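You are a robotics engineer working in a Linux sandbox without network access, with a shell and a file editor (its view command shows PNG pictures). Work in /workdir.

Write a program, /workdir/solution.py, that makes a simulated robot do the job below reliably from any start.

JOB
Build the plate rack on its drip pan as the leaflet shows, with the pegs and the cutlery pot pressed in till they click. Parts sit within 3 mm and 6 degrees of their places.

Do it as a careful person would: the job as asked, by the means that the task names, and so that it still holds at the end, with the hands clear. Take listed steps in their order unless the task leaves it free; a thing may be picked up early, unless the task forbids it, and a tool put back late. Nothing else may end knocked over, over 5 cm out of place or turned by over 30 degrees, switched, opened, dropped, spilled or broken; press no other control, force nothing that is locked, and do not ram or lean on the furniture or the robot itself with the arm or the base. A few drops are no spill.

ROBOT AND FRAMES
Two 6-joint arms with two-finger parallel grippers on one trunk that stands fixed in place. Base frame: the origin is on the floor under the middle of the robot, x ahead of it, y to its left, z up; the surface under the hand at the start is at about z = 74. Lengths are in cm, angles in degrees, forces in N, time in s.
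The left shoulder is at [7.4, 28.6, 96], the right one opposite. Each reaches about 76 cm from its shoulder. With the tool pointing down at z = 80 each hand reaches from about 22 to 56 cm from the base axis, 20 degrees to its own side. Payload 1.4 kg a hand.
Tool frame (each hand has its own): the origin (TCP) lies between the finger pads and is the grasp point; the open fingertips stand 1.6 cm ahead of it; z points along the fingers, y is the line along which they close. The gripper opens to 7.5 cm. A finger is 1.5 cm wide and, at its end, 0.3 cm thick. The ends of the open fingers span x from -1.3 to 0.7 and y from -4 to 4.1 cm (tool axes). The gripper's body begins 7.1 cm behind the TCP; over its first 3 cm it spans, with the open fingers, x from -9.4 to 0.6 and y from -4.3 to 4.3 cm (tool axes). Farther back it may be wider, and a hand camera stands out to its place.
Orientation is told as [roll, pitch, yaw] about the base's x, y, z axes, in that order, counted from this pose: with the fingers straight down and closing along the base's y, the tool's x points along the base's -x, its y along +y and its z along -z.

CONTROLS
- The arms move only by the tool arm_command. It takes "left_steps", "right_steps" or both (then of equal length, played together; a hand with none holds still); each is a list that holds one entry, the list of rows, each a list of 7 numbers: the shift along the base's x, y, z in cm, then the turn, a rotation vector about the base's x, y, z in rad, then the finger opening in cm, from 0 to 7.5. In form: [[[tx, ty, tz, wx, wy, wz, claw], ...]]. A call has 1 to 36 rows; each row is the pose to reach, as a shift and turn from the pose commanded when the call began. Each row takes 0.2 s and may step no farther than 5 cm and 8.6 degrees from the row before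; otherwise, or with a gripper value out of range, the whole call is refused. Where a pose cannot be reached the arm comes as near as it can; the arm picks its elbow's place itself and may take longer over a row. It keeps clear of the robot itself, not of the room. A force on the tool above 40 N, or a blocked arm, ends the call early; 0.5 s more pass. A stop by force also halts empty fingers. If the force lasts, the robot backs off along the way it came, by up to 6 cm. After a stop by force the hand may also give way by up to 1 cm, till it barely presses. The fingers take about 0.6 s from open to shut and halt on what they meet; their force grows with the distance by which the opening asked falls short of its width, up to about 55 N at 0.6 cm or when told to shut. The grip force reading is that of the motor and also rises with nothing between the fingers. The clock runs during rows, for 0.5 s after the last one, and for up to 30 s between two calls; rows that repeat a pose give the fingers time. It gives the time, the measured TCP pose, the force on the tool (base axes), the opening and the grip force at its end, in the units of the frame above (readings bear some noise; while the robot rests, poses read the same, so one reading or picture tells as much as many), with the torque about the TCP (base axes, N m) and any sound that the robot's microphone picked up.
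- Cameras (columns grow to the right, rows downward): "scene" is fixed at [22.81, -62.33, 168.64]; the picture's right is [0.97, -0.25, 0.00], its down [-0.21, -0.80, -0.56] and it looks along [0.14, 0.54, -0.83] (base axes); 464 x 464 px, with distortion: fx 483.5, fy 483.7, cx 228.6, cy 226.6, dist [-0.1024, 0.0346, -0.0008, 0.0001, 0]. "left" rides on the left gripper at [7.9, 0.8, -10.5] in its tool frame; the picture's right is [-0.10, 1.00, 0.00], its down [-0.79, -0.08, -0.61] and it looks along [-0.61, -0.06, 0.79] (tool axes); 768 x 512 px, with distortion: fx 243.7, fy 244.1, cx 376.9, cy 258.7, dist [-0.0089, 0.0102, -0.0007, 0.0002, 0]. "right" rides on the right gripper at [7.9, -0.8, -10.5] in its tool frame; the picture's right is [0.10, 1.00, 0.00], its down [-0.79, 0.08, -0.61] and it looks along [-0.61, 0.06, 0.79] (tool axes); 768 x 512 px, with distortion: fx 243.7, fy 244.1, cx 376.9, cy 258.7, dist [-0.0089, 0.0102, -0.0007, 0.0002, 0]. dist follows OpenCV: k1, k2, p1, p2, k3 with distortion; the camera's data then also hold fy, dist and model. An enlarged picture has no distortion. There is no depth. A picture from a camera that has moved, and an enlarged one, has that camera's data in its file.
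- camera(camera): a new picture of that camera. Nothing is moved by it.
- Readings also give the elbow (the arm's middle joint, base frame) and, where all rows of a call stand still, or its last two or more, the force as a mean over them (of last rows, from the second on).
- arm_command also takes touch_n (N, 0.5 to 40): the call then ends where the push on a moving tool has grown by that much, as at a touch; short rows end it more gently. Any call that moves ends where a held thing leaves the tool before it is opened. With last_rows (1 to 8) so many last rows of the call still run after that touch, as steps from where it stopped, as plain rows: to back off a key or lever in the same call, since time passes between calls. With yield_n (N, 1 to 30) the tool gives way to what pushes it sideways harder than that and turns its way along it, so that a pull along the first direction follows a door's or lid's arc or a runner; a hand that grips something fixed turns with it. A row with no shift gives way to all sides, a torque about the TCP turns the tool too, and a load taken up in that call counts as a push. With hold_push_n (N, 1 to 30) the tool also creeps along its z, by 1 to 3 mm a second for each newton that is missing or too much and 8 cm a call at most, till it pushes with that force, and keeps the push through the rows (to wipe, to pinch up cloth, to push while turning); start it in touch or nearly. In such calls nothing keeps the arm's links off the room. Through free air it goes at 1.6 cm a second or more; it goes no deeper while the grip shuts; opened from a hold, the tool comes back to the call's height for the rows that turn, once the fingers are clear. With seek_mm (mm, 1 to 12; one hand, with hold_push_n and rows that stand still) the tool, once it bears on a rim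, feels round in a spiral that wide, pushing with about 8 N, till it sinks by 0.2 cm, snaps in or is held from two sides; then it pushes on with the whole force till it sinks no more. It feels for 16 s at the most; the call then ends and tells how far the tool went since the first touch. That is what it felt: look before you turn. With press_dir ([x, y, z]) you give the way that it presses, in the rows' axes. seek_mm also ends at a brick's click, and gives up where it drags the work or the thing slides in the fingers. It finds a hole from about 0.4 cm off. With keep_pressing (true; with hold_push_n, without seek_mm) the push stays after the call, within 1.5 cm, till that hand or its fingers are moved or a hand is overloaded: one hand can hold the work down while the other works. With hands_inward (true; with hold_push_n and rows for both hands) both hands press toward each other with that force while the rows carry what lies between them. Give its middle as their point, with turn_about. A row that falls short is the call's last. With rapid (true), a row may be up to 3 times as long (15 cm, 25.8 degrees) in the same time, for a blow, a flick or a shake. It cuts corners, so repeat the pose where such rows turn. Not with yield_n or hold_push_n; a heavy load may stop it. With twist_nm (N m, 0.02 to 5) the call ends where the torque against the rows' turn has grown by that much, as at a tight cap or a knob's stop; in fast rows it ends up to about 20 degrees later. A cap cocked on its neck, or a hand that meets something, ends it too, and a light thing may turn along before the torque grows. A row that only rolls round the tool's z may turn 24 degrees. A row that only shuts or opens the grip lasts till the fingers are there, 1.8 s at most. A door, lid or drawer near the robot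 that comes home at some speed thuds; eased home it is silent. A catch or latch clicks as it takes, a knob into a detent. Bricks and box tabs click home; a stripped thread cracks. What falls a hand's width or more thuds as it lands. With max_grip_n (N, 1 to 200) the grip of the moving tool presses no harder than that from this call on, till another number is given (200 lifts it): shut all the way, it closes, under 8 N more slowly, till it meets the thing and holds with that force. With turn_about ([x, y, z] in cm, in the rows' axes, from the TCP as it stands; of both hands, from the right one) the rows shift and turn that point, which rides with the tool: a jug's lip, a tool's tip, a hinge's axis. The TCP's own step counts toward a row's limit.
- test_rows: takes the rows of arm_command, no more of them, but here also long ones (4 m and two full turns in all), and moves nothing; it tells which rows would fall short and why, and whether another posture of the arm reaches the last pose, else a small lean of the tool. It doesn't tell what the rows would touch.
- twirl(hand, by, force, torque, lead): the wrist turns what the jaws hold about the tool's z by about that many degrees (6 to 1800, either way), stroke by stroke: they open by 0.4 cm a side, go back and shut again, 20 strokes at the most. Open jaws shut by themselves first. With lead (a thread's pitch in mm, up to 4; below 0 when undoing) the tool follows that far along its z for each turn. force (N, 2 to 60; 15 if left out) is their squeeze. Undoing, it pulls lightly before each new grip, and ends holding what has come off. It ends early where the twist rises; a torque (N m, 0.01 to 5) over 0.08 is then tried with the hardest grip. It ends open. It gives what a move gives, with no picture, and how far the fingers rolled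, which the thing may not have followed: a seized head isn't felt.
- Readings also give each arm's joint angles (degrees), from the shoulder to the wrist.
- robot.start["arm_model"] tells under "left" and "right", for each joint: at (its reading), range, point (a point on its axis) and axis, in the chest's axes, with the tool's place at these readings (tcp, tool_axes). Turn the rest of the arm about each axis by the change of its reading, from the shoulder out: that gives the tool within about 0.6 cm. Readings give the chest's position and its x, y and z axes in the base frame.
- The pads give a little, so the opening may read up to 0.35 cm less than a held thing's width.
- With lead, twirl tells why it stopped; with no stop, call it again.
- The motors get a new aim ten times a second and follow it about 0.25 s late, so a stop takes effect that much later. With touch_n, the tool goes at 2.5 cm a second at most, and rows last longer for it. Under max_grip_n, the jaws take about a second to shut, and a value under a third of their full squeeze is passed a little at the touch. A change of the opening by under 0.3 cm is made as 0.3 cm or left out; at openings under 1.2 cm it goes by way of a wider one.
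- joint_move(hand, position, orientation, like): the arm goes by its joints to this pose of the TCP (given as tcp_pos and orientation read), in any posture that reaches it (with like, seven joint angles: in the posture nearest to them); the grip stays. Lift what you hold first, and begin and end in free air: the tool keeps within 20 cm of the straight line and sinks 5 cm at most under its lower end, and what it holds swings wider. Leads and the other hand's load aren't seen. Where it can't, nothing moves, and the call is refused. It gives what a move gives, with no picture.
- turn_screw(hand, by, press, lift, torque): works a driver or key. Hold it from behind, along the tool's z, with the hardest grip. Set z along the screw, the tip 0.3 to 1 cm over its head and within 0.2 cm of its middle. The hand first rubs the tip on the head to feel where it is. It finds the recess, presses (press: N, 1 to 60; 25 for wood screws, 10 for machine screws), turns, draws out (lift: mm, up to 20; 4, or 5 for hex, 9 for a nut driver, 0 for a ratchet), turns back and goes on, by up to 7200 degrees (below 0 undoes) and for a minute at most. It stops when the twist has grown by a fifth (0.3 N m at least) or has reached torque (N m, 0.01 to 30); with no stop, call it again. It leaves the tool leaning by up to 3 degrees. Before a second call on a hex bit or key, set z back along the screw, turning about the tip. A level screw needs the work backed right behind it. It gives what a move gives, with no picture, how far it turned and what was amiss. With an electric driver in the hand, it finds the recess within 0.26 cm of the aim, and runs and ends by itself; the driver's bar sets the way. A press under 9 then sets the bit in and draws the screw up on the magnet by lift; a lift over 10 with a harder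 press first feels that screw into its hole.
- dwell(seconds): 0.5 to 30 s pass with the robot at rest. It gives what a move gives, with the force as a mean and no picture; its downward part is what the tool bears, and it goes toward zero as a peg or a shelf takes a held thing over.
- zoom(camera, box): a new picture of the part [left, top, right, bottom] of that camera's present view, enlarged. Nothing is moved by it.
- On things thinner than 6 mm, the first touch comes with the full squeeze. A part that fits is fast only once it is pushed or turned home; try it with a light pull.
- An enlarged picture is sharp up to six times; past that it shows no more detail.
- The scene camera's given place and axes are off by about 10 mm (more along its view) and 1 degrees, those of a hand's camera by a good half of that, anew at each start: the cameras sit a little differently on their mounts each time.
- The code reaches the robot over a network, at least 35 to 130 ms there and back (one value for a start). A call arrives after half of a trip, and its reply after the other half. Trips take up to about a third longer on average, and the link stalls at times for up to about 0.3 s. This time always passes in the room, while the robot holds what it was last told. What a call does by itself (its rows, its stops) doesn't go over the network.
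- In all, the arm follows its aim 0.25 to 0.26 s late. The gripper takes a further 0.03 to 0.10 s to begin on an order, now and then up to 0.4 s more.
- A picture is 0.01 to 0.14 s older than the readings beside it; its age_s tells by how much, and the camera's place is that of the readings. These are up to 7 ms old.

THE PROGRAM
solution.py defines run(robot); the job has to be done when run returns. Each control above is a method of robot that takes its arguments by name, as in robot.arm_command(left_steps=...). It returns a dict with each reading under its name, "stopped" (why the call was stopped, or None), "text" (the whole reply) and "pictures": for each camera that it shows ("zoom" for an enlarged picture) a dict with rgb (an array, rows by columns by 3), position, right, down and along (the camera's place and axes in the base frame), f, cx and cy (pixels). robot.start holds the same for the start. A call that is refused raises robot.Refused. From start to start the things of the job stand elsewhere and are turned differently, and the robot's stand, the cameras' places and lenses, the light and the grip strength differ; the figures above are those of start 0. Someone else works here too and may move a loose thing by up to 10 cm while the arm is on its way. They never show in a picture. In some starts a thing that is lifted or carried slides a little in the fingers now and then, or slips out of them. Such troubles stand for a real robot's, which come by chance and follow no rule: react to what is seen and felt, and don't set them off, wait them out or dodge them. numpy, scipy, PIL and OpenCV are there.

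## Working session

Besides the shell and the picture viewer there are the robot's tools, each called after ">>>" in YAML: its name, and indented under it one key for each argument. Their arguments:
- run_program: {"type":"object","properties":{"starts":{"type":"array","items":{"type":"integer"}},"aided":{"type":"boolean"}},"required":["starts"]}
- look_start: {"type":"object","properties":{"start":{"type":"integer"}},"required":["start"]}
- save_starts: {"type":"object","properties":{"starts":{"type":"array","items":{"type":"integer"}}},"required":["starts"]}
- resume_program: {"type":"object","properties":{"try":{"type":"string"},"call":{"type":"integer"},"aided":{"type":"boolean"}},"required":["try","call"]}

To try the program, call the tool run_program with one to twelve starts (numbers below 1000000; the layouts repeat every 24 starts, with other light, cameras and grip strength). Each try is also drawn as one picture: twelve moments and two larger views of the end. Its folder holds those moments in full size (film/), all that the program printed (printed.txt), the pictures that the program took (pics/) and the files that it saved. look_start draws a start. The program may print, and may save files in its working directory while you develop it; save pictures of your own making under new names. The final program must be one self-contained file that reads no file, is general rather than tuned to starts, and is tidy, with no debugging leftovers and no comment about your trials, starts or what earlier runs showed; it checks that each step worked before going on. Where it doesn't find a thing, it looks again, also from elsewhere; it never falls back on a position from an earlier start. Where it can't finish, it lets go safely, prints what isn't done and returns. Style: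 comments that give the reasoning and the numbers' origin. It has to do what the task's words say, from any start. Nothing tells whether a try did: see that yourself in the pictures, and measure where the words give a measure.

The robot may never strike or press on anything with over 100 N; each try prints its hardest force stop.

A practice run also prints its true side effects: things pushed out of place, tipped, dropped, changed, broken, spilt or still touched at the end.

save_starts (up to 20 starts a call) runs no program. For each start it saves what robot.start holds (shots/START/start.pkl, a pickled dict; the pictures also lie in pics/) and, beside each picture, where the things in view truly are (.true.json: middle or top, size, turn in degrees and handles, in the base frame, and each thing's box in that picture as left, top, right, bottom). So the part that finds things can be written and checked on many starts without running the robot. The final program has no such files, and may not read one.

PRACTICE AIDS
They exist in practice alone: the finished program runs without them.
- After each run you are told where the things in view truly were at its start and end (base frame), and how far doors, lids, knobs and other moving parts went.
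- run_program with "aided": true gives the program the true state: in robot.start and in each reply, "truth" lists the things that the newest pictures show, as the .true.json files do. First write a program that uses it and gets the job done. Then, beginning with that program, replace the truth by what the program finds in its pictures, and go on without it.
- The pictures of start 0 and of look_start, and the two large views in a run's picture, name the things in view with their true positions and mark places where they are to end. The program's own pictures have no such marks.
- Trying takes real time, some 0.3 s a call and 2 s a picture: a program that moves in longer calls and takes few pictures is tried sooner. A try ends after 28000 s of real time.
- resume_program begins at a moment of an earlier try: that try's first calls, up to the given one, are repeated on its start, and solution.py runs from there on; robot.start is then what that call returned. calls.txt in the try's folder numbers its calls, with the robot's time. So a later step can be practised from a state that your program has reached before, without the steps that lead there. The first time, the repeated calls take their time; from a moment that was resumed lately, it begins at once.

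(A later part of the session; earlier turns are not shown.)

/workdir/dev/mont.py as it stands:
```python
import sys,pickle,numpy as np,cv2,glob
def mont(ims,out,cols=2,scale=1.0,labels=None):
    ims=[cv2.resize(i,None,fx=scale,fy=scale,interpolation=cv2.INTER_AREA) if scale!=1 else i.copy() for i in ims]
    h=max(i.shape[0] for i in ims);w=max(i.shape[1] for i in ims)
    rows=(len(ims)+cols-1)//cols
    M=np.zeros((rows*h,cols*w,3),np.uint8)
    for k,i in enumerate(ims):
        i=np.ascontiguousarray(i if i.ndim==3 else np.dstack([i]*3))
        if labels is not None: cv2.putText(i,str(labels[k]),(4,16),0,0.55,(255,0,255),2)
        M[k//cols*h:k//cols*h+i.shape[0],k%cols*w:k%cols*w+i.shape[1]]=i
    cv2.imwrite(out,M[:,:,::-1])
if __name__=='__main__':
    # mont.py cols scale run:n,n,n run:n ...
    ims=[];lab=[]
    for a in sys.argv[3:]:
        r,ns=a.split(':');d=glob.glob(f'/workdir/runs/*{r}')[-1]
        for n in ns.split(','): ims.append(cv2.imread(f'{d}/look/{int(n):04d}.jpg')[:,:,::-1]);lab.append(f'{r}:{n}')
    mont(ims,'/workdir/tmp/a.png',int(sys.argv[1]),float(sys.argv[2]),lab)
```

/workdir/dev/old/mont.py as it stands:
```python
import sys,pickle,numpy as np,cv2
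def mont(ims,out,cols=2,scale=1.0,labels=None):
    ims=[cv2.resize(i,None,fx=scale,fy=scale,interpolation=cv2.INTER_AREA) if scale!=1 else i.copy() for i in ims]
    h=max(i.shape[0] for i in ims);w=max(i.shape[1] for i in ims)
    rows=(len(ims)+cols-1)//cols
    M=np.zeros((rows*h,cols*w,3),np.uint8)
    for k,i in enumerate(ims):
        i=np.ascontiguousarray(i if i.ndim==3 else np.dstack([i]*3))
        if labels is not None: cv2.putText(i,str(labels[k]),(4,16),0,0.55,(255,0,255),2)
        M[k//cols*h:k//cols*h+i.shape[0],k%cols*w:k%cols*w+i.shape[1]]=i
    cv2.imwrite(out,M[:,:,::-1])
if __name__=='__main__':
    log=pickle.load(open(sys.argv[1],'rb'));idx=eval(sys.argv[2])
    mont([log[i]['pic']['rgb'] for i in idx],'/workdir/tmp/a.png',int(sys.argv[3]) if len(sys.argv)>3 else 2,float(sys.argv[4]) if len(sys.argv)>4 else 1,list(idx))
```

```bash
cd /workdir && cat runs/014_start1/log.txt | cut -c1-200 | awk '/fetch middle rail/{f=1} f' | sed -E 's/(pa|st|pl|fo|gr|po)\+[0-9]+\/[0-9]+:[0-9.]+ ?//g' | grep -v "look . $" | grep -vE "settle|push|look r (po|fo|st)-|look l (po|fo|st)-|survey ->|choose long|lo\*\+" | cut -c1-170 | head -150
```

```text
[168] t225 fetch middle rail
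[168] t225 choose middle rail
   choose -> (left plain rail [0.  0.  2.2]z[ 0.17  0.   -0.98])  
[168] t225 pick left plain rail [0.  0.  2.2]z[ 0.17  0.   -0.98]
  [172] look l pl-4/0:0.02
[172] t232 recover the plain rail did not show where expected
[174] t235 survey
  find plain rail True [43.5 41.7 74.8]z[-0.    0.01  1.  ] yaw 2 cpu 4
[210] t284 fetch middle rail
[210] t284 choose middle rail
   choose -> (left plain rail [0.  0.  2.2]z[ 0.17  0.   -0.98])  
[210] t284 pick left plain rail [0.  0.  2.2]z[ 0.17  0.   -0.98]
  [220] look l pl*+85/91:0.10
   pick -> None inhand [ 0.06 -0.02 -0.13 -0.81  0.18 -0.28] w 2.73 
   fetch -> plain rail  
[220] t300 fit middle rail plain rail
  [222] look l pl*+86/87:0.02
[223] t307 line_up middle rail plain rail [0. 0. 0.]
  [224] look l pl*+85/87:0.01
  [228] look l pl*+85/87:0.01
  [232] look l pl*+85/87:0.00
   line_up -> None [[-0.02, 0.03, 1.98], [0.01, 0.03, 1.94]] tilt 0.3 F [-0.7  0.9  0.2] 
[232] t315 lower middle rail plain rail [0. 0. 0.]
  [242] look l pl*+86/86:0.01
   lower -> True [[-0.01, -0.02, 0.04], [0.01, -0.02, 0.09]] tilt 0.1 F [ 0.1  0.  10.4] 
   fit -> None [[-0.0, 0.02, 0.02], [-0.02, 0.02, 0.03]] tilt 0.0 F  
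[245] t330 fetch front rail
[245] t330 choose front rail
   choose -> (left green rail [0.  0.  2.2]z[ 0.17  0.   -0.98])  
[245] t330 pick left green rail [0.  0.  2.2]z[ 0.17  0.   -0.98]
  [253] look l gr*+87/89:0.04
   pick -> None inhand [ 0.09 -0.02 -0.05  0.31  0.07  0.17] w 2.73 
   fetch -> green rail  
[253] t342 fit front rail green rail
  [255] look l gr*+86/86:0.02
[256] t349 line_up front rail green rail [0. 0. 0.]
  [257] look l gr*+86/86:0.01
  [261] look l gr*+86/86:0.01
  [265] look l gr*+87/86:0.00
   line_up -> None [[0.01, 0.01, 2.02], [0.02, 0.01, 2.04]] tilt 0.1 F [ 0.2 -0.2 -1.9] 
[265] t357 lower front rail green rail [0. 0. 0.]
  [276] look l gr*+87/86:0.01
   lower -> True [[-0.01, 0.04, 0.05], [-0.02, 0.04, 0.03]] tilt 0.1 F [-3.3  2.  23.8] 
   fit -> None [[-0.01, 0.0, 0.02], [0.01, 0.0, 0.03]] tilt 0.0 F  
[279] t374 fetch long peg in hole 1 of the back rail
   choose -> (left long peg [0.  0.  7.5]z[ 0.42  0.35 -0.84])  cpu 6
[279] t374 pick left long peg [0.  0.  7.5]z[ 0.42  0.35 -0.84]
  [281] look l lo+56/36:0.05
  [284] look l lo+73/73:0.02
   pick -> None inhand [-0.07 -0.09  0.03  0.19 -0.38  0.07] w 1.15 
   fetch -> long peg  cpu 7
[290] t394 fit long peg in hole 1 of the back rail long peg
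[293] t400 line_up long peg in hole 1 of the back rail long peg [0. 0. 0.]
   line_up -> None [[0.02, -0.0, 1.6]] tilt 0.3 F [ 1.8 -0.8  0.1] 
[302] t408 lower long peg in hole 1 of the back rail long peg [0. 0. 0.]
   lower -> True [[0.08, -0.01, 0.62]] tilt 0.2 F [-1.2  0.7  3.9] 
[309] t416 press long peg in hole 1 of the back rail long peg
  [318] STOP/SOUND None ['heard: snap']
   press -> None [[-0.02, -0.04, 0.0]] tilt 0.3 F [ 1.6 -0.3 -0.8] 
   fit -> None [[-0.02, -0.04, 0.0]] tilt 0.3 F  
[322] t432 fetch long peg in hole 2 of the back rail
   choose -> (right long peg [0.  0.  7.5]z[ 0.    0.54 -0.84])  
[322] t432 pick right long peg [0.  0.  7.5]z[ 0.    0.54 -0.84]
  [325] look r lo-65/22:0.10
[325] t443 recover the long peg did not show where expected
[327] t446 survey
  find long peg False [ 33.6 -50.8  75.1]z[-1.  0.  0.]  cpu 3
[364] t499 survey
  find long peg False [ 62.4 -51.   75. ]z[ 1.   -0.05  0.  ]  cpu 4
[400] t552 survey
  find long peg False [ 25.  -50.2  75. ]z[ 1.   -0.05  0.  ]  cpu 3
[436] t604 fetch long peg in hole 2 of the back rail
   choose -> (right long peg [0.  0.  7.5]z[-0.19  0.51 -0.84])  
[436] t604 pick right long peg [0.  0.  7.5]z[-0.19  0.51 -0.84]
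  [438] look r lo-61/31:0.02
[438] t616 recover the long peg did not show where expected
[440] t619 survey
  find long peg False [ 55.5 -12.4  75.1]z[ 0.63 -0.78  0.  ]  cpu 4
  find long peg False [ 55.5 -12.4  75.1]z[ 0.63 -0.78  0.  ]  cpu 4
[477] t672 survey
  find long peg False [ 18.5 -50.5  75. ]z[ 1.   -0.05  0.  ]  cpu 4
  find long peg False [ 18.5 -50.5  75. ]z[ 1.   -0.05  0.  ]  cpu 3
[513] t728 survey
  find long peg False [ 55.3 -12.5  75.1]z[ 0.67 -0.74  0.  ]  cpu 4
  find long peg False [ 55.3 -12.5  75.1]z[ 0.67 -0.74  0.  ]  cpu 3
[549] t784 fetch long peg in hole 2 of the back rail
   choose -> (right long peg [0.  0.  7.5]z[-0.09  0.54 -0.84])  
[549] t784 pick right long peg [0.  0.  7.5]z[-0.09  0.54 -0.84]
  [551] look r lo+64/35:0.02
  [554] look r lo+77/44:0.05
   pick -> None inhand [ 0.03 -0.04 -0.18  0.54 -0.26  0.11] w 1.15 
   fetch -> long peg  
[560] t808 fit long peg in hole 2 of the back rail long peg
[563] t814 line_up long peg in hole 2 of the back rail long peg [0. 0. 0.]
   line_up -> None [[0.04, 0.23, 1.8]] tilt 0.3 F [-2.6 -2.4 -0.1] 
[581] t831 lower long peg in hole 2 of the back rail long peg [0. 0. 0.]
   lower -> True [[0.01, -0.01, 0.67]] tilt 0.5 F [2.5 2.6 3. ] 
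[589] t840 press long peg in hole 2 of the back rail long peg
  [596] STOP/SOUND None ['heard: snap']
   press -> None [[-0.1, -0.05, -0.24]] tilt 0.3 F [-0.5 -0.3 -1.9] 
   fit -> None [[-0.1, -0.05, -0.24]] tilt 0.3 F  
[600] t854 survey
  find long peg False [ 25.  -50.2  75. ]z[ 1.   -0.05  0.  ]  cpu 4
  find long peg False [ 25.  -50.2  75. ]z[ 1.   -0.05  0.  ]  cpu 3
[637] t908 survey
  find long peg False [ 18.5 -50.5  75. ]z[ 1.   -0.05  0.  ]  cpu 4
  find long peg False [ 18.5 -50.5  75. ]z[ 1.   -0.05  0.  ]  cpu 3
[673] t964 survey
  find long peg False [ 29.5 -50.8  75.1]z[-1.  0.  0.]  cpu 4
  find long peg False [ 29.5 -50.8  75.1]z[-1.  0.  0.]  cpu 3
[709] t1020 fetch long peg in hole 3 of the back rail
   choose -> (right long peg [0.  0.  7.5]z[ 0.    0.42 -0.91])  
[709] t1020 pick right long peg [0.  0.  7.5]z[ 0.    0.42 -0.91]
  [711] look r lo+64/40:0.06
  [714] look r lo+64/57:0.07
   pick -> None inhand [ 0.02 -0.02  0.11  1.16 -0.15 -0.22] w 1.15 
   fetch -> long peg  
[720] t1042 fit long peg in hole 3 of the back rail long peg
[723] t1050 line_up long peg in hole 3 of the back rail long peg [0. 0. 0.]
   line_up -> None [[0.02, -0.04, 1.67]] tilt 0.1 F [ 2.8  3.9 -0.3] 
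[732] t1058 lower long peg in hole 3 of the back rail long peg [0. 0. 0.]
  [739] look r lo*-61/29:0.03
[739] t1065 recover the long peg did not show where expected
[741] t1069 survey
  find long peg False [ 47.3 -50.6  75.1]z[-1.  0.  0.]  cpu 4
  find long peg False [ 47.3 -50.6  75.1]z[-1.  0.  0.]  cpu 3
[778] t1124 survey
  find long peg False [ 55.3 -12.5  75.1]z[ 0.67 -0.74  0.  ]  cpu 4
  find long peg False [ 55.3 -12.5  75.1]z[ 0.67 -0.74  0.  ]  cpu 4
[814] t1180 survey
  find long peg False [ 55.3 -12.5  75.1]z[ 0.67 -0.74  0.  ]  cpu 3
  find long peg False [ 55.3 -12.5  75.1]z[ 0.67 -0.74  0.  ]  cpu 4
[850] t1236 fetch long peg in hole 3 of the back rail
   fetch -> long peg  
[850] t1236 fit long peg in hole 3 of the back rail long peg
[853] t1251 line_up long peg in hole 3 of the back rail long peg [0. 0. 0.]
   line_up -> None [[0.03, 0.06, 1.77]] tilt 0.3 F [-0.8 -3.1 -1.7] 
[871] t1269 lower long peg in hole 3 of the back rail long peg [0. 0. 0.]
   lower -> True [[-0.07, 0.49, 0.89]] tilt 0.8 F [1.2 2.  4.1] 
[879] t1278 press long peg in hole 3 of the back rail long peg
  [886] STOP/SOUND None ['heard: snap']
   press -> None [[0.02, 0.19, -0.18]] tilt 0.2 F [ 0.1  0.6 -3. ] 
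   fit -> None [[0.02, 0.19, -0.18]] tilt 0.2 F  
[890] t1291 survey
  find long peg False [ 25.  -50.2  75. ]z[ 1.   -0.05  0.  ]  cpu 4
  find long peg False [ 25.  -50.2  75. ]z[ 1.   -0.05  0.  ]  cpu 4
[927] t1346 survey
  find long peg False [ 30.  -50.8  75.1]z[-1.  0.  0.]  cpu 4
  find long peg False [ 30.  -50.8  75.1]z[-1.  0.  0.]  cpu 3
[963] t1402 survey
```

```bash
cd /workdir && cat runs/014_start1/log.txt | cut -c1-200 | awk '/fetch long peg in hole 4/{f=1} f' | grep -E "lo\*|^\[|STOP|push|->" | grep -vE "settle|survey" | cut -c1-170 | head -70; python dev/mont.py 2 1 014_start1:325,739,879,1030 2>&1 | tail -1
```

```text
[999] t1458 fetch long peg in hole 4 of the back rail
[999] t1458 choose long peg in hole 4 of the back rail
   choose -> (right long peg [0.  0.  7.5]z[-0.04  0.25 -0.97])  
[999] t1458 pick right long peg [0.  0.  7.5]z[-0.04  0.25 -0.97]
  [1008] look r pa+67/67:0.08 st+58/52:0.07 lo*+69/57:0.11
   pick -> None inhand [ 0.05 -0.27 -0.02  1.08 -0.37  0.07] w 1.15 
   fetch -> long peg  
[1008] t1476 fit long peg in hole 4 of the back rail long peg
  [1010] look r pa+57/57:0.23 st+56/59:0.09 gr+67/66:0.04 pl+60/46:0.03 fo+72/72:0.02 fo+66/66:0.05 pl+68/65:0.01 lo*+70/59:0.13
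[1011] t1483 line_up long peg in hole 4 of the back rail long peg [0. 0. 0.]
  [1012] look r pa+66/66:0.18 st+45/47:0.09 gr+78/78:0.02 pl+64/57:0.04 fo+74/74:0.03 fo+60/60:0.07 pl+64/67:0.04 lo*+55/34:0.04
  [1016] look r pa+65/65:0.08 st+45/45:0.07 gr+78/78:0.03 pl+65/57:0.04 fo+72/72:0.03 fo+59/59:0.07 pl+62/68:0.03 lo*+55/35:0.01
  [1020] look r pa+65/65:0.08 st+46/47:0.07 gr+79/79:0.02 pl+65/58:0.04 fo+75/75:0.03 fo+58/58:0.07 pl+62/68:0.03 lo*+60/42:0.03
  [1024] look r pa+65/65:0.04 st+46/49:0.06 gr+79/79:0.03 pl+65/59:0.04 fo+74/74:0.03 fo+59/59:0.06 pl+64/69:0.03 lo*+60/42:0.02
  [1028] look r pa+65/65:0.14 st+45/47:0.07 gr+79/79:0.02 pl+66/57:0.04 fo+76/76:0.02 fo+56/56:0.06 pl+62/67:0.03 lo*+58/40:0.01
   line_up -> None [[0.05, -0.04, 1.68]] tilt 0.1 F [-2.6 -1.3 -1.8] 
[1031] t1503 lower long peg in hole 4 of the back rail long peg [0. 0. 0.]
  [1038] look r pa+67/67:0.10 st+46/50:0.06 gr+80/80:0.04 pl+66/57:0.04 fo+73/73:0.04 fo+54/54:0.05 pl+62/69:0.02 lo*-52/30:0.02
[1038] t1511 recover the long peg did not show where expected
  [1059] look r pa+60/60:0.09 st+60/53:0.07 gr+59/64:0.04 pl+71/64:0.03 fo+61/61:0.03 fo+53/53:0.03 po+38/40:0.01 pl+71/65:0.01 lo*+68/61:0.57
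  [1061] look r pa+64/64:0.13 st+57/51:0.06 gr+74/63:0.04 pl+70/54:0.02 fo+47/47:0.03 fo+58/58:0.04 po-30/25:0.02 pl+71/62:0.01 lo*+68/60:0.03
  [1063] look r pa+57/57:0.07 st+60/51:0.05 gr+75/69:0.02 pl+60/57:0.01 fo+62/62:0.02 fo+56/56:0.02 po-33/27:0.04 pl+58/63:0.00 lo*+57/52:0.12
  [1065] look r pa+72/72:0.15 st+61/52:0.03 gr+48/59:0.02 fo+59/59:0.04 po+49/47:0.03 lo*+69/63:0.03
  [1067] look r pa+71/71:0.10 st+61/55:0.03 pl+70/60:0.02 fo+58/58:0.01 pl+74/74:0.02 lo*+64/42:0.02
  [1069] look r pa+58/58:0.12 st+60/51:0.09 gr+67/63:0.02 pl+66/54:0.04 fo+53/53:0.02 po-43/28:0.02 pl+73/63:0.02 lo*+68/59:0.06
  [1071] look r pa+59/59:0.17 st+59/51:0.09 gr+60/57:0.02 pl+62/59:0.02 fo+51/51:0.02 po-31/16:0.02 pl+71/52:0.01 lo*+74/59:0.03
  [1073] look r pa+59/59:0.17 st+54/48:0.12 pl+70/71:0.09 fo+54/54:0.04 po-42/11:0.08 lo*+73/57:0.01
  [1075] look r st+51/44:0.08 lo*+51/40:0.07
  [1077] look r st+55/53:0.08 lo*+59/62:0.05
  [1095] look r pa+59/59:0.07 st+59/51:0.06 gr+58/66:0.03 pl+70/67:0.03 fo+60/60:0.02 fo+56/56:0.02 po+37/35:0.01 pl+70/65:0.01 lo*+65/56:0.01
  [1097] look r pa+63/63:0.15 st+57/49:0.05 gr+74/65:0.03 pl+69/53:0.02 fo+58/58:0.02 fo+60/60:0.04 po-27/20:0.03 pl+71/63:0.01 lo*+65/55:0.01
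  [1099] look r pa+59/59:0.09 st+60/51:0.04 gr+75/69:0.01 pl+64/59:0.01 fo+57/57:0.03 fo+53/53:0.01 po-33/30:0.05 pl+57/63:0.00 lo*+53/47:0.04
  [1101] look r pa+75/75:0.13 st+60/51:0.05 gr+47/59:0.02 fo+52/52:0.03 po+51/48:0.05 lo*+67/61:0.02
  [1103] look r pa+72/72:0.07 st+61/53:0.02 pl+69/57:0.02 fo+59/59:0.02 pl+70/70:0.02 lo*+55/49:0.02
  [1105] look r pa+59/59:0.07 st+60/52:0.09 gr+68/62:0.01 pl+66/52:0.03 fo+54/54:0.02 po-44/27:0.03 pl+73/63:0.02 lo*+69/61:0.03
  [1107] look r pa+57/57:0.16 st+60/52:0.08 gr+63/62:0.02 pl+63/59:0.02 fo+51/51:0.02 po-31/18:0.02 pl+70/52:0.01 lo*+74/59:0.02
  [1109] look r pa+62/62:0.17 st+55/48:0.11 pl+72/71:0.07 fo+56/56:0.03 po-43/12:0.07 lo*+73/58:0.00
  [1111] look r st+54/41:0.11 lo*+57/49:0.10
  [1113] look r st+56/56:0.04 lo*+51/63:0.10
  [1131] look r pa+61/61:0.03 st+59/51:0.05 gr+61/65:0.04 pl+69/64:0.04 fo+56/56:0.03 fo+55/55:0.03 po+38/38:0.01 pl+71/67:0.01 lo*+65/62:0.07
  [1133] look r pa+63/63:0.17 st+56/49:0.05 gr+75/66:0.03 pl+69/52:0.01 fo+54/54:0.01 fo+57/57:0.04 po-28/20:0.02 pl+71/63:0.01 lo*+65/60:0.05
  [1135] look r pa+55/55:0.07 st+60/52:0.05 gr+75/68:0.01 pl+60/55:0.01 fo+60/60:0.03 fo+53/53:0.02 po-32/29:0.04 pl+59/64:0.00 lo*+52/57:0.02
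  [1137] look r pa+76/76:0.15 st+61/52:0.03 gr+48/58:0.02 fo+60/60:0.02 fo+58/58:0.03 po+50/48:0.03 lo*+67/66:0.02
  [1139] look r pa+70/70:0.08 st+61/53:0.03 pl+70/60:0.01 fo+57/57:0.01 pl+74/74:0.02 lo*+62/56:0.02
  [1141] look r pa+57/57:0.15 st+60/52:0.08 gr+64/62:0.01 pl+64/53:0.02 fo+52/52:0.02 po-45/29:0.03 pl+72/64:0.01 lo*+72/67:0.01
  [1143] look r pa+60/60:0.08 st+60/51:0.10 gr+60/62:0.02 pl+66/59:0.02 fo+53/53:0.01 po-32/17:0.02 pl+70/51:0.01 lo*+74/64:0.01
  [1145] look r pa+59/59:0.18 st+54/48:0.13 pl+72/71:0.08 fo+54/54:0.03 po-43/10:0.08 lo*+74/65:0.03
  [1147] look r st+51/39:0.07 lo*+52/44:0.07
  [1149] look r st+55/53:0.12 lo*+63/66:0.05
[1149] t1683 fetch long peg in hole 4 of the back rail
   fetch -> long peg  
[1149] t1683 fit long peg in hole 4 of the back rail long peg
  [1151] look r pa+58/58:0.16 st+60/55:0.07 gr+65/66:0.05 pl+62/47:0.02 fo+73/73:0.02 fo+58/58:0.03 pl+70/65:0.01 lo*+72/61:0.01
[1152] t1700 line_up long peg in hole 4 of the back rail long peg [0. 0. 0.]
  [1153] look r pa+63/63:0.07 st+46/60:0.06 gr+78/78:0.05 pl+66/62:0.03 fo+77/77:0.04 fo+66/66:0.05 pl+69/67:0.03 lo*+60/44:0.04
  [1157] look r pa+58/58:0.12 st+46/56:0.06 gr+78/78:0.03 pl+65/61:0.03 fo+75/75:0.03 fo+66/66:0.05 pl+74/68:0.02 lo*+60/43:0.03
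  [1161] look r pa+59/59:0.09 st+47/63:0.07 gr+77/77:0.03 pl+65/61:0.03 fo+77/77:0.03 fo+66/66:0.04 pl+71/68:0.02 lo*+56/40:0.02
  [1165] look r pa+63/63:0.20 st+45/57:0.06 gr+78/78:0.02 pl+67/63:0.02 fo+75/75:0.03 fo+65/65:0.04 pl+75/67:0.01 lo*+61/44:0.03
  [1169] look r pa+62/62:0.15 st+48/64:0.08 gr+76/76:0.03 pl+65/56:0.03 fo+77/77:0.04 fo+66/66:0.04 pl+70/68:0.02 lo*-50/29:0.02
[1169] t1716 recover the long peg did not show where expected
  [1190] look r pa+60/60:0.11 st+59/51:0.07 gr+61/67:0.04 pl+70/67:0.03 fo+57/57:0.03 fo+55/55:0.03 po+38/38:0.01 pl+71/67:0.01 lo*+65/61:0.04
  [1192] look r pa+63/63:0.12 st+57/50:0.05 gr+75/66:0.02 pl+70/55:0.01 fo+57/57:0.01 fo+57/57:0.04 po-26/24:0.03 pl+73/63:0.01 lo*+66/60:0.03
  [1194] look r pa+56/56:0.10 st+60/50:0.06 gr+73/66:0.02 pl+61/56:0.02 fo+65/65:0.01 fo+55/55:0.02 po-31/31:0.02 pl+58/62:0.00 lo*+51/50:0.07
  [1196] look r pa+76/76:0.13 st+62/53:0.04 gr+48/60:0.02 fo+56/56:0.02 po+52/46:0.04 lo*+68/63:0.02
  [1198] look r pa+71/71:0.09 st+61/54:0.04 pl+69/59:0.01 fo+56/56:0.02 pl+75/75:0.01 lo+43/42:0.63 lo*+50/46:0.02
  [1200] look r pa+57/57:0.09 st+60/52:0.08 gr+71/63:0.01 pl+64/52:0.03 fo+53/53:0.03 po-43/26:0.02 pl+73/63:0.01 lo-62/32:0.29 lo*+71/65:0.03
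  [1202] look r pa+58/58:0.16 st+60/53:0.09 gr+63/58:0.01 pl+64/57:0.02 fo+51/51:0.02 po-34/19:0.02 pl+71/49:0.01 lo*+74/62:0.04
  [1204] look r pa+59/59:0.19 st+54/48:0.14 pl+71/70:0.08 fo+51/51:0.03 po-41/11:0.08 lo-39/20:0.51 lo*+73/62:0.01
  [1206] look r st+52/43:0.06 lo-39/26:0.60 lo*+50/41:0.07
  [1208] look r st+55/53:0.09 lo-41/21:0.37 lo*+51/61:0.04
TypeError: 'NoneType' object is not subscriptable
```

```bash
cd /workdir && tail -60 runs/014_start1/log.txt | head -0; cat runs/014_start1/log.txt | cut -c1-200 | awk '/^\[128[0-9]\]/{f=1} f' | grep -E "lo\*|^\[|STOP|push|->|find" | grep -vE "settle|survey" | cut -c1-170 | head -24; python dev/mont.py 2 1 014_start1:325,739,879,1169 2>&1 | tail -1
```

```text
[1280] t1887 fetch long peg in hole 4 of the back rail
   fetch -> long peg  
[1280] t1887 fit long peg in hole 4 of the back rail long peg
  [1282] look r pa+57/57:0.16 st+60/57:0.07 gr+65/67:0.04 pl+63/46:0.02 fo+73/73:0.02 fo+60/60:0.03 pl+69/64:0.00 lo*+71/58:0.01
[1283] t1900 line_up long peg in hole 4 of the back rail long peg [0. 0. 0.]
  [1284] look r pa+62/62:0.11 st+50/63:0.06 gr+78/78:0.04 pl+66/62:0.03 fo+77/77:0.03 fo+66/66:0.04 pl+70/68:0.03 lo*+60/44:0.04
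  [1288] look r pa+62/62:0.14 st+45/58:0.07 gr+78/78:0.02 pl+66/62:0.03 fo+76/76:0.03 fo+66/66:0.04 pl+73/68:0.02 lo*+62/48:0.03
  [1292] look r pa+59/59:0.16 st+47/62:0.08 gr+78/78:0.03 pl+66/61:0.02 fo+78/78:0.04 fo+67/67:0.03 pl+70/68:0.03 lo*+56/38:0.02
  [1296] look r pa+61/61:0.19 st+47/62:0.06 gr+78/78:0.01 pl+67/63:0.03 fo+77/77:0.04 fo+66/66:0.03 pl+72/67:0.02 lo*+61/44:0.02
  [1300] look r pa+57/57:0.14 st+47/62:0.07 gr+79/79:0.04 pl+67/61:0.03 fo+75/75:0.03 fo+67/67:0.05 pl+70/68:0.02 lo*+57/38:0.02
   line_up -> None [[0.09, 0.09, 1.76]] tilt 0.5 F [3.  3.4 0. ] 
[1303] t1921 lower long peg in hole 4 of the back rail long peg [0. 0. 0.]
  [1311] look r pa+60/60:0.22 st+42/50:0.08 gr+79/79:0.04 pl+65/55:0.03 fo+78/78:0.02 fo+67/67:0.03 pl+73/69:0.02 lo*+58/35:0.03
   lower -> True [[0.06, -0.02, 0.79]] tilt 0.4 F [1.8 0.4 5.8] 
[1311] t1930 press long peg in hole 4 of the back rail long peg
  [1312] push 6 miss [ 0.06  0.13  0.08  0.06 -0.23  0.13] F [2.3 2.3 8.8]
  [1313] look r pa+59/59:0.27 st+43/57:0.10 gr+79/79:0.04 pl+65/54:0.03 fo+78/78:0.02 fo+67/67:0.03 pl+73/67:0.02 lo*+59/36:0.07
  [1314] push 10 miss [ 0.12  0.17  0.02  0.03 -0.24  0.22] F [-1.1 -3.1  9.2]
  [1315] look r pa+61/61:0.30 st+43/50:0.08 gr+79/79:0.04 pl+65/54:0.04 fo+77/77:0.03 fo+64/64:0.04 pl+74/67:0.02 lo*+58/37:0.13
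  [1316] push 14 miss [ 0.07  0.04  0.03 -0.09  0.04  0.15] F [-1.3 -2.1 12.7]
  [1317] look r pa+62/62:0.22 st+45/52:0.09 gr+79/79:0.05 pl+65/54:0.03 fo+75/75:0.03 fo+66/66:0.04 pl+75/68:0.02 lo*+53/36:0.19
  [1318] push 17 miss [-0.04  0.03  0.03 -0.14  0.08  0.15] F [ 1.5  0.2 18. ]
  [1319] look r pa+57/57:0.27 st+43/57:0.08 gr+79/79:0.05 pl+66/58:0.04 fo+78/78:0.03 fo+67/67:0.03 pl+66/68:0.03 lo*+54/38:0.08
  [1320] push 20 miss [-0.12 -0.18 -0.05 -0.59  0.33  0.01] F [-0.5 -0.9 19.5]
```

View /workdir/tmp/a.png

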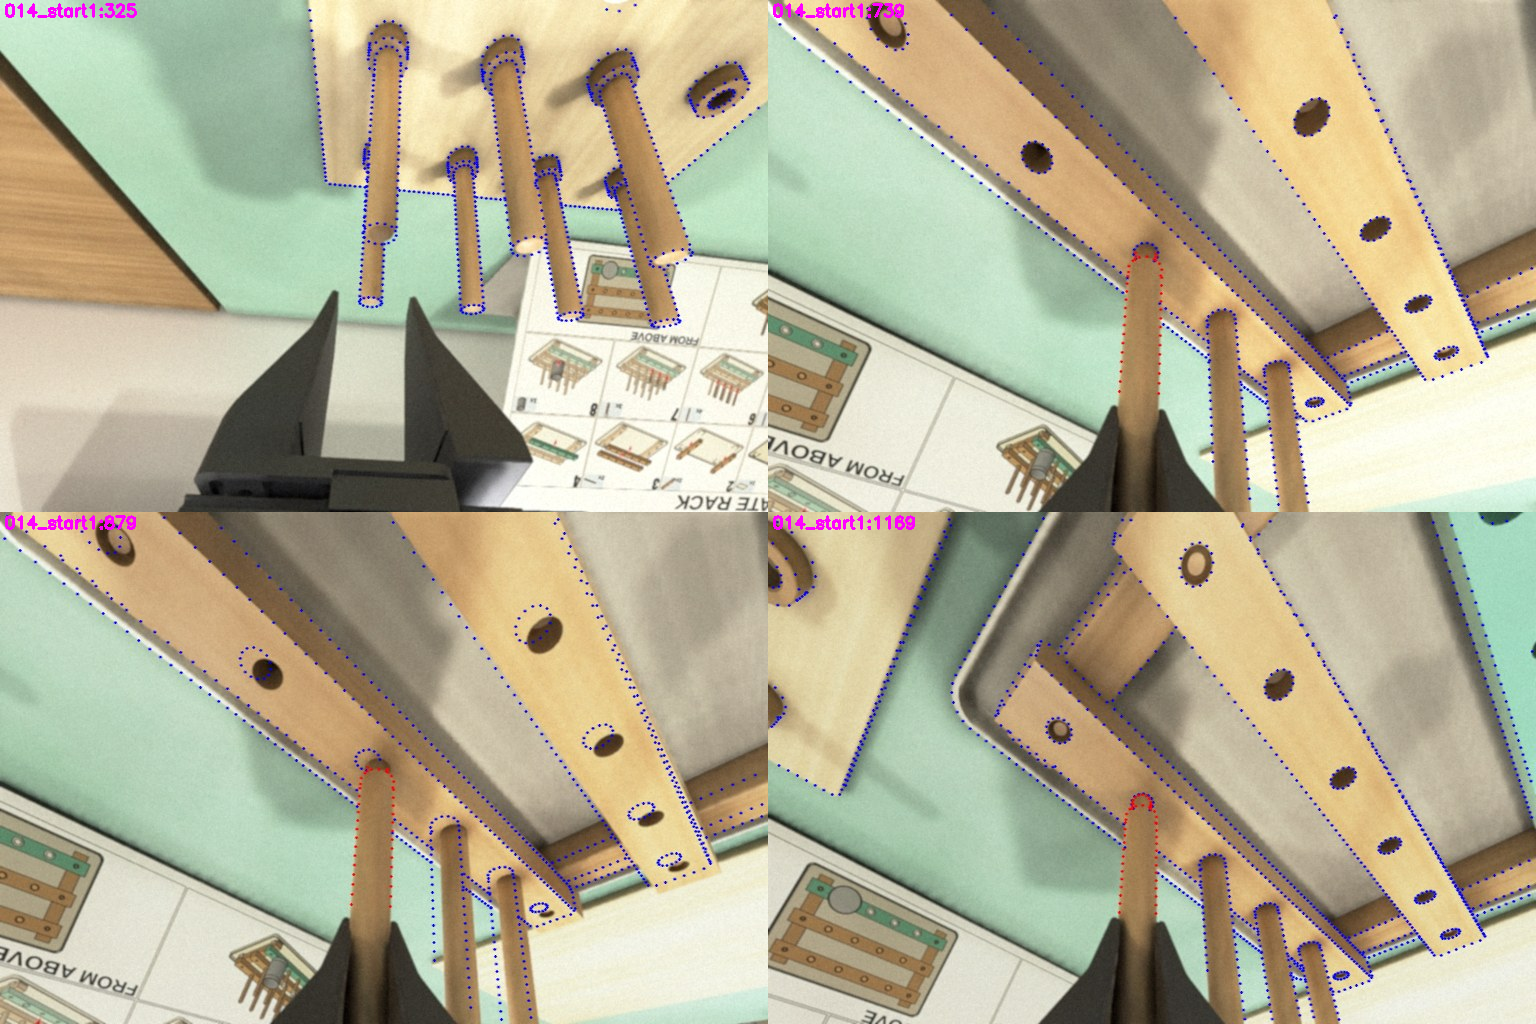

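```bash
cd /workdir && cat runs/014_start1/log.txt | cut -c1-200 | awk '/\[1318\]/{f=1} f' | head -24; python dev/mont.py 3 .667 014_start1:1311,1317,1321,1323,1325,1327 2>&1 | tail -1
```

```text
  [1318] push 17 miss [-0.04  0.03  0.03 -0.14  0.08  0.15] F [ 1.5  0.2 18. ]
  [1319] look r pa+57/57:0.27 st+43/57:0.08 gr+79/79:0.05 pl+66/58:0.04 fo+78/78:0.03 fo+67/67:0.03 pl+66/68:0.03 lo*+54/38:0.08
  [1320] push 20 miss [-0.12 -0.18 -0.05 -0.59  0.33  0.01] F [-0.5 -0.9 19.5]
  [1321] look r pa+56/56:0.09 st+43/57:0.09 gr+79/79:0.05 pl+68/59:0.03 fo+75/75:0.02 fo+67/67:0.04 pl+60/68:0.02 lo*+57/43:0.04
  [1322] push 24 miss [-0.23 -0.21 -0.18 -0.61  0.58 -0.18] F [-0.1 -0.9 23.1]
  [1323] look r pa+68/68:0.28 st+43/57:0.07 gr+79/79:0.01 pl+68/58:0.02 fo+76/76:0.01 fo+67/67:0.04 pl+61/69:0.02 lo*+56/42:0.08
  [1324] push 28 miss [-0.13 -0.21 -0.37 -0.91  0.9  -0.24] F [-0.7 -0.5 25.1]
  [1325] look r pa+56/56:0.40 st+42/53:0.06 gr+79/79:0.06 pl+67/59:0.04 fo+77/77:0.01 fo+68/68:0.03 pl+61/68:0.03 lo*+57/44:0.06
  [1326] push 32 miss [-0.24 -0.18 -0.29 -0.83  0.8  -0.25] F [ 0.6  0.8 33.8]
  [1327] look r pa+63/63:0.46 st+42/35:0.08 gr+46/46:0.02 pl-40/17:0.07 fo-19/19:0.10 fo+64/64:0.10 pl-25/10:0.13 lo*+60/42:0.03
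  [1328] push 0 miss [ 0.06 -0.04  0.42 -0.59  0.27 -0.24] F [-3.7 -3.5  5.4]
   press -> None [[0.02, -0.13, 1.35]] tilt 0.7 F [-3.7 -3.5  5.4] 
  [1331] look r pa+56/56:0.16 st+66/59:0.04 gr+59/66:0.03 pl+64/55:0.04 fo+76/76:0.03 fo+55/55:0.01 pl+54/55:0.02 lo-22/45:0.18
[1331] t1951 recover the long peg did not show where expected
[1333] t1955 survey
  [1336] look l pa+50/50:0.12 st+64/56:0.11 gr+80/72:0.07 pl+71/58:0.03 fo+72/72:0.05 fo+57/57:0.02 po-34/27:0.13 pl+71/64:0.01
  [1338] look l pa+68/68:0.07 st+66/56:0.04 gr+82/76:0.03 pl+75/59:0.02 fo+72/72:0.04 fo+60/60:0.04 po-41/37:0.20 pl+72/64:0.01
  [1340] look l pa+64/64:0.04 st+66/57:0.04 gr+78/80:0.04 pl+68/47:0.05 fo+55/55:0.02 po-25/20:0.03 pl+67/68:0.02
  [1342] look l pa+72/72:0.07 st+69/67:0.05 pl+69/53:0.02 fo+63/63:0.01 fo+61/61:0.02 pl+80/80:0.01
  [1344] look l pa+61/61:0.13 st+60/56:0.05 gr+79/76:0.02 pl+74/63:0.01 fo+62/62:0.02 fo+52/52:0.01 po-24/28:0.04 pl+70/64:0.01
  [1346] look l pa+70/70:0.06 st+74/72:0.03 gr+82/82:0.01 pl+69/56:0.02 fo+66/66:0.09 fo+61/61:0.02 pl+77/74:0.02
  [1348] look l 
  [1350] look l pa+70/70:0.17 gr+81/70:0.08 pl+75/46:0.01 fo+73/73:0.02 pl+76/61:0.03
  [1352] look r pa+52/52:0.09 st+60/52:0.10 gr+59/66:0.04 pl+64/51:0.04 fo+57/57:0.04 fo+54/54:0.03 po+39/39:0.01 pl+62/48:0.01
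```

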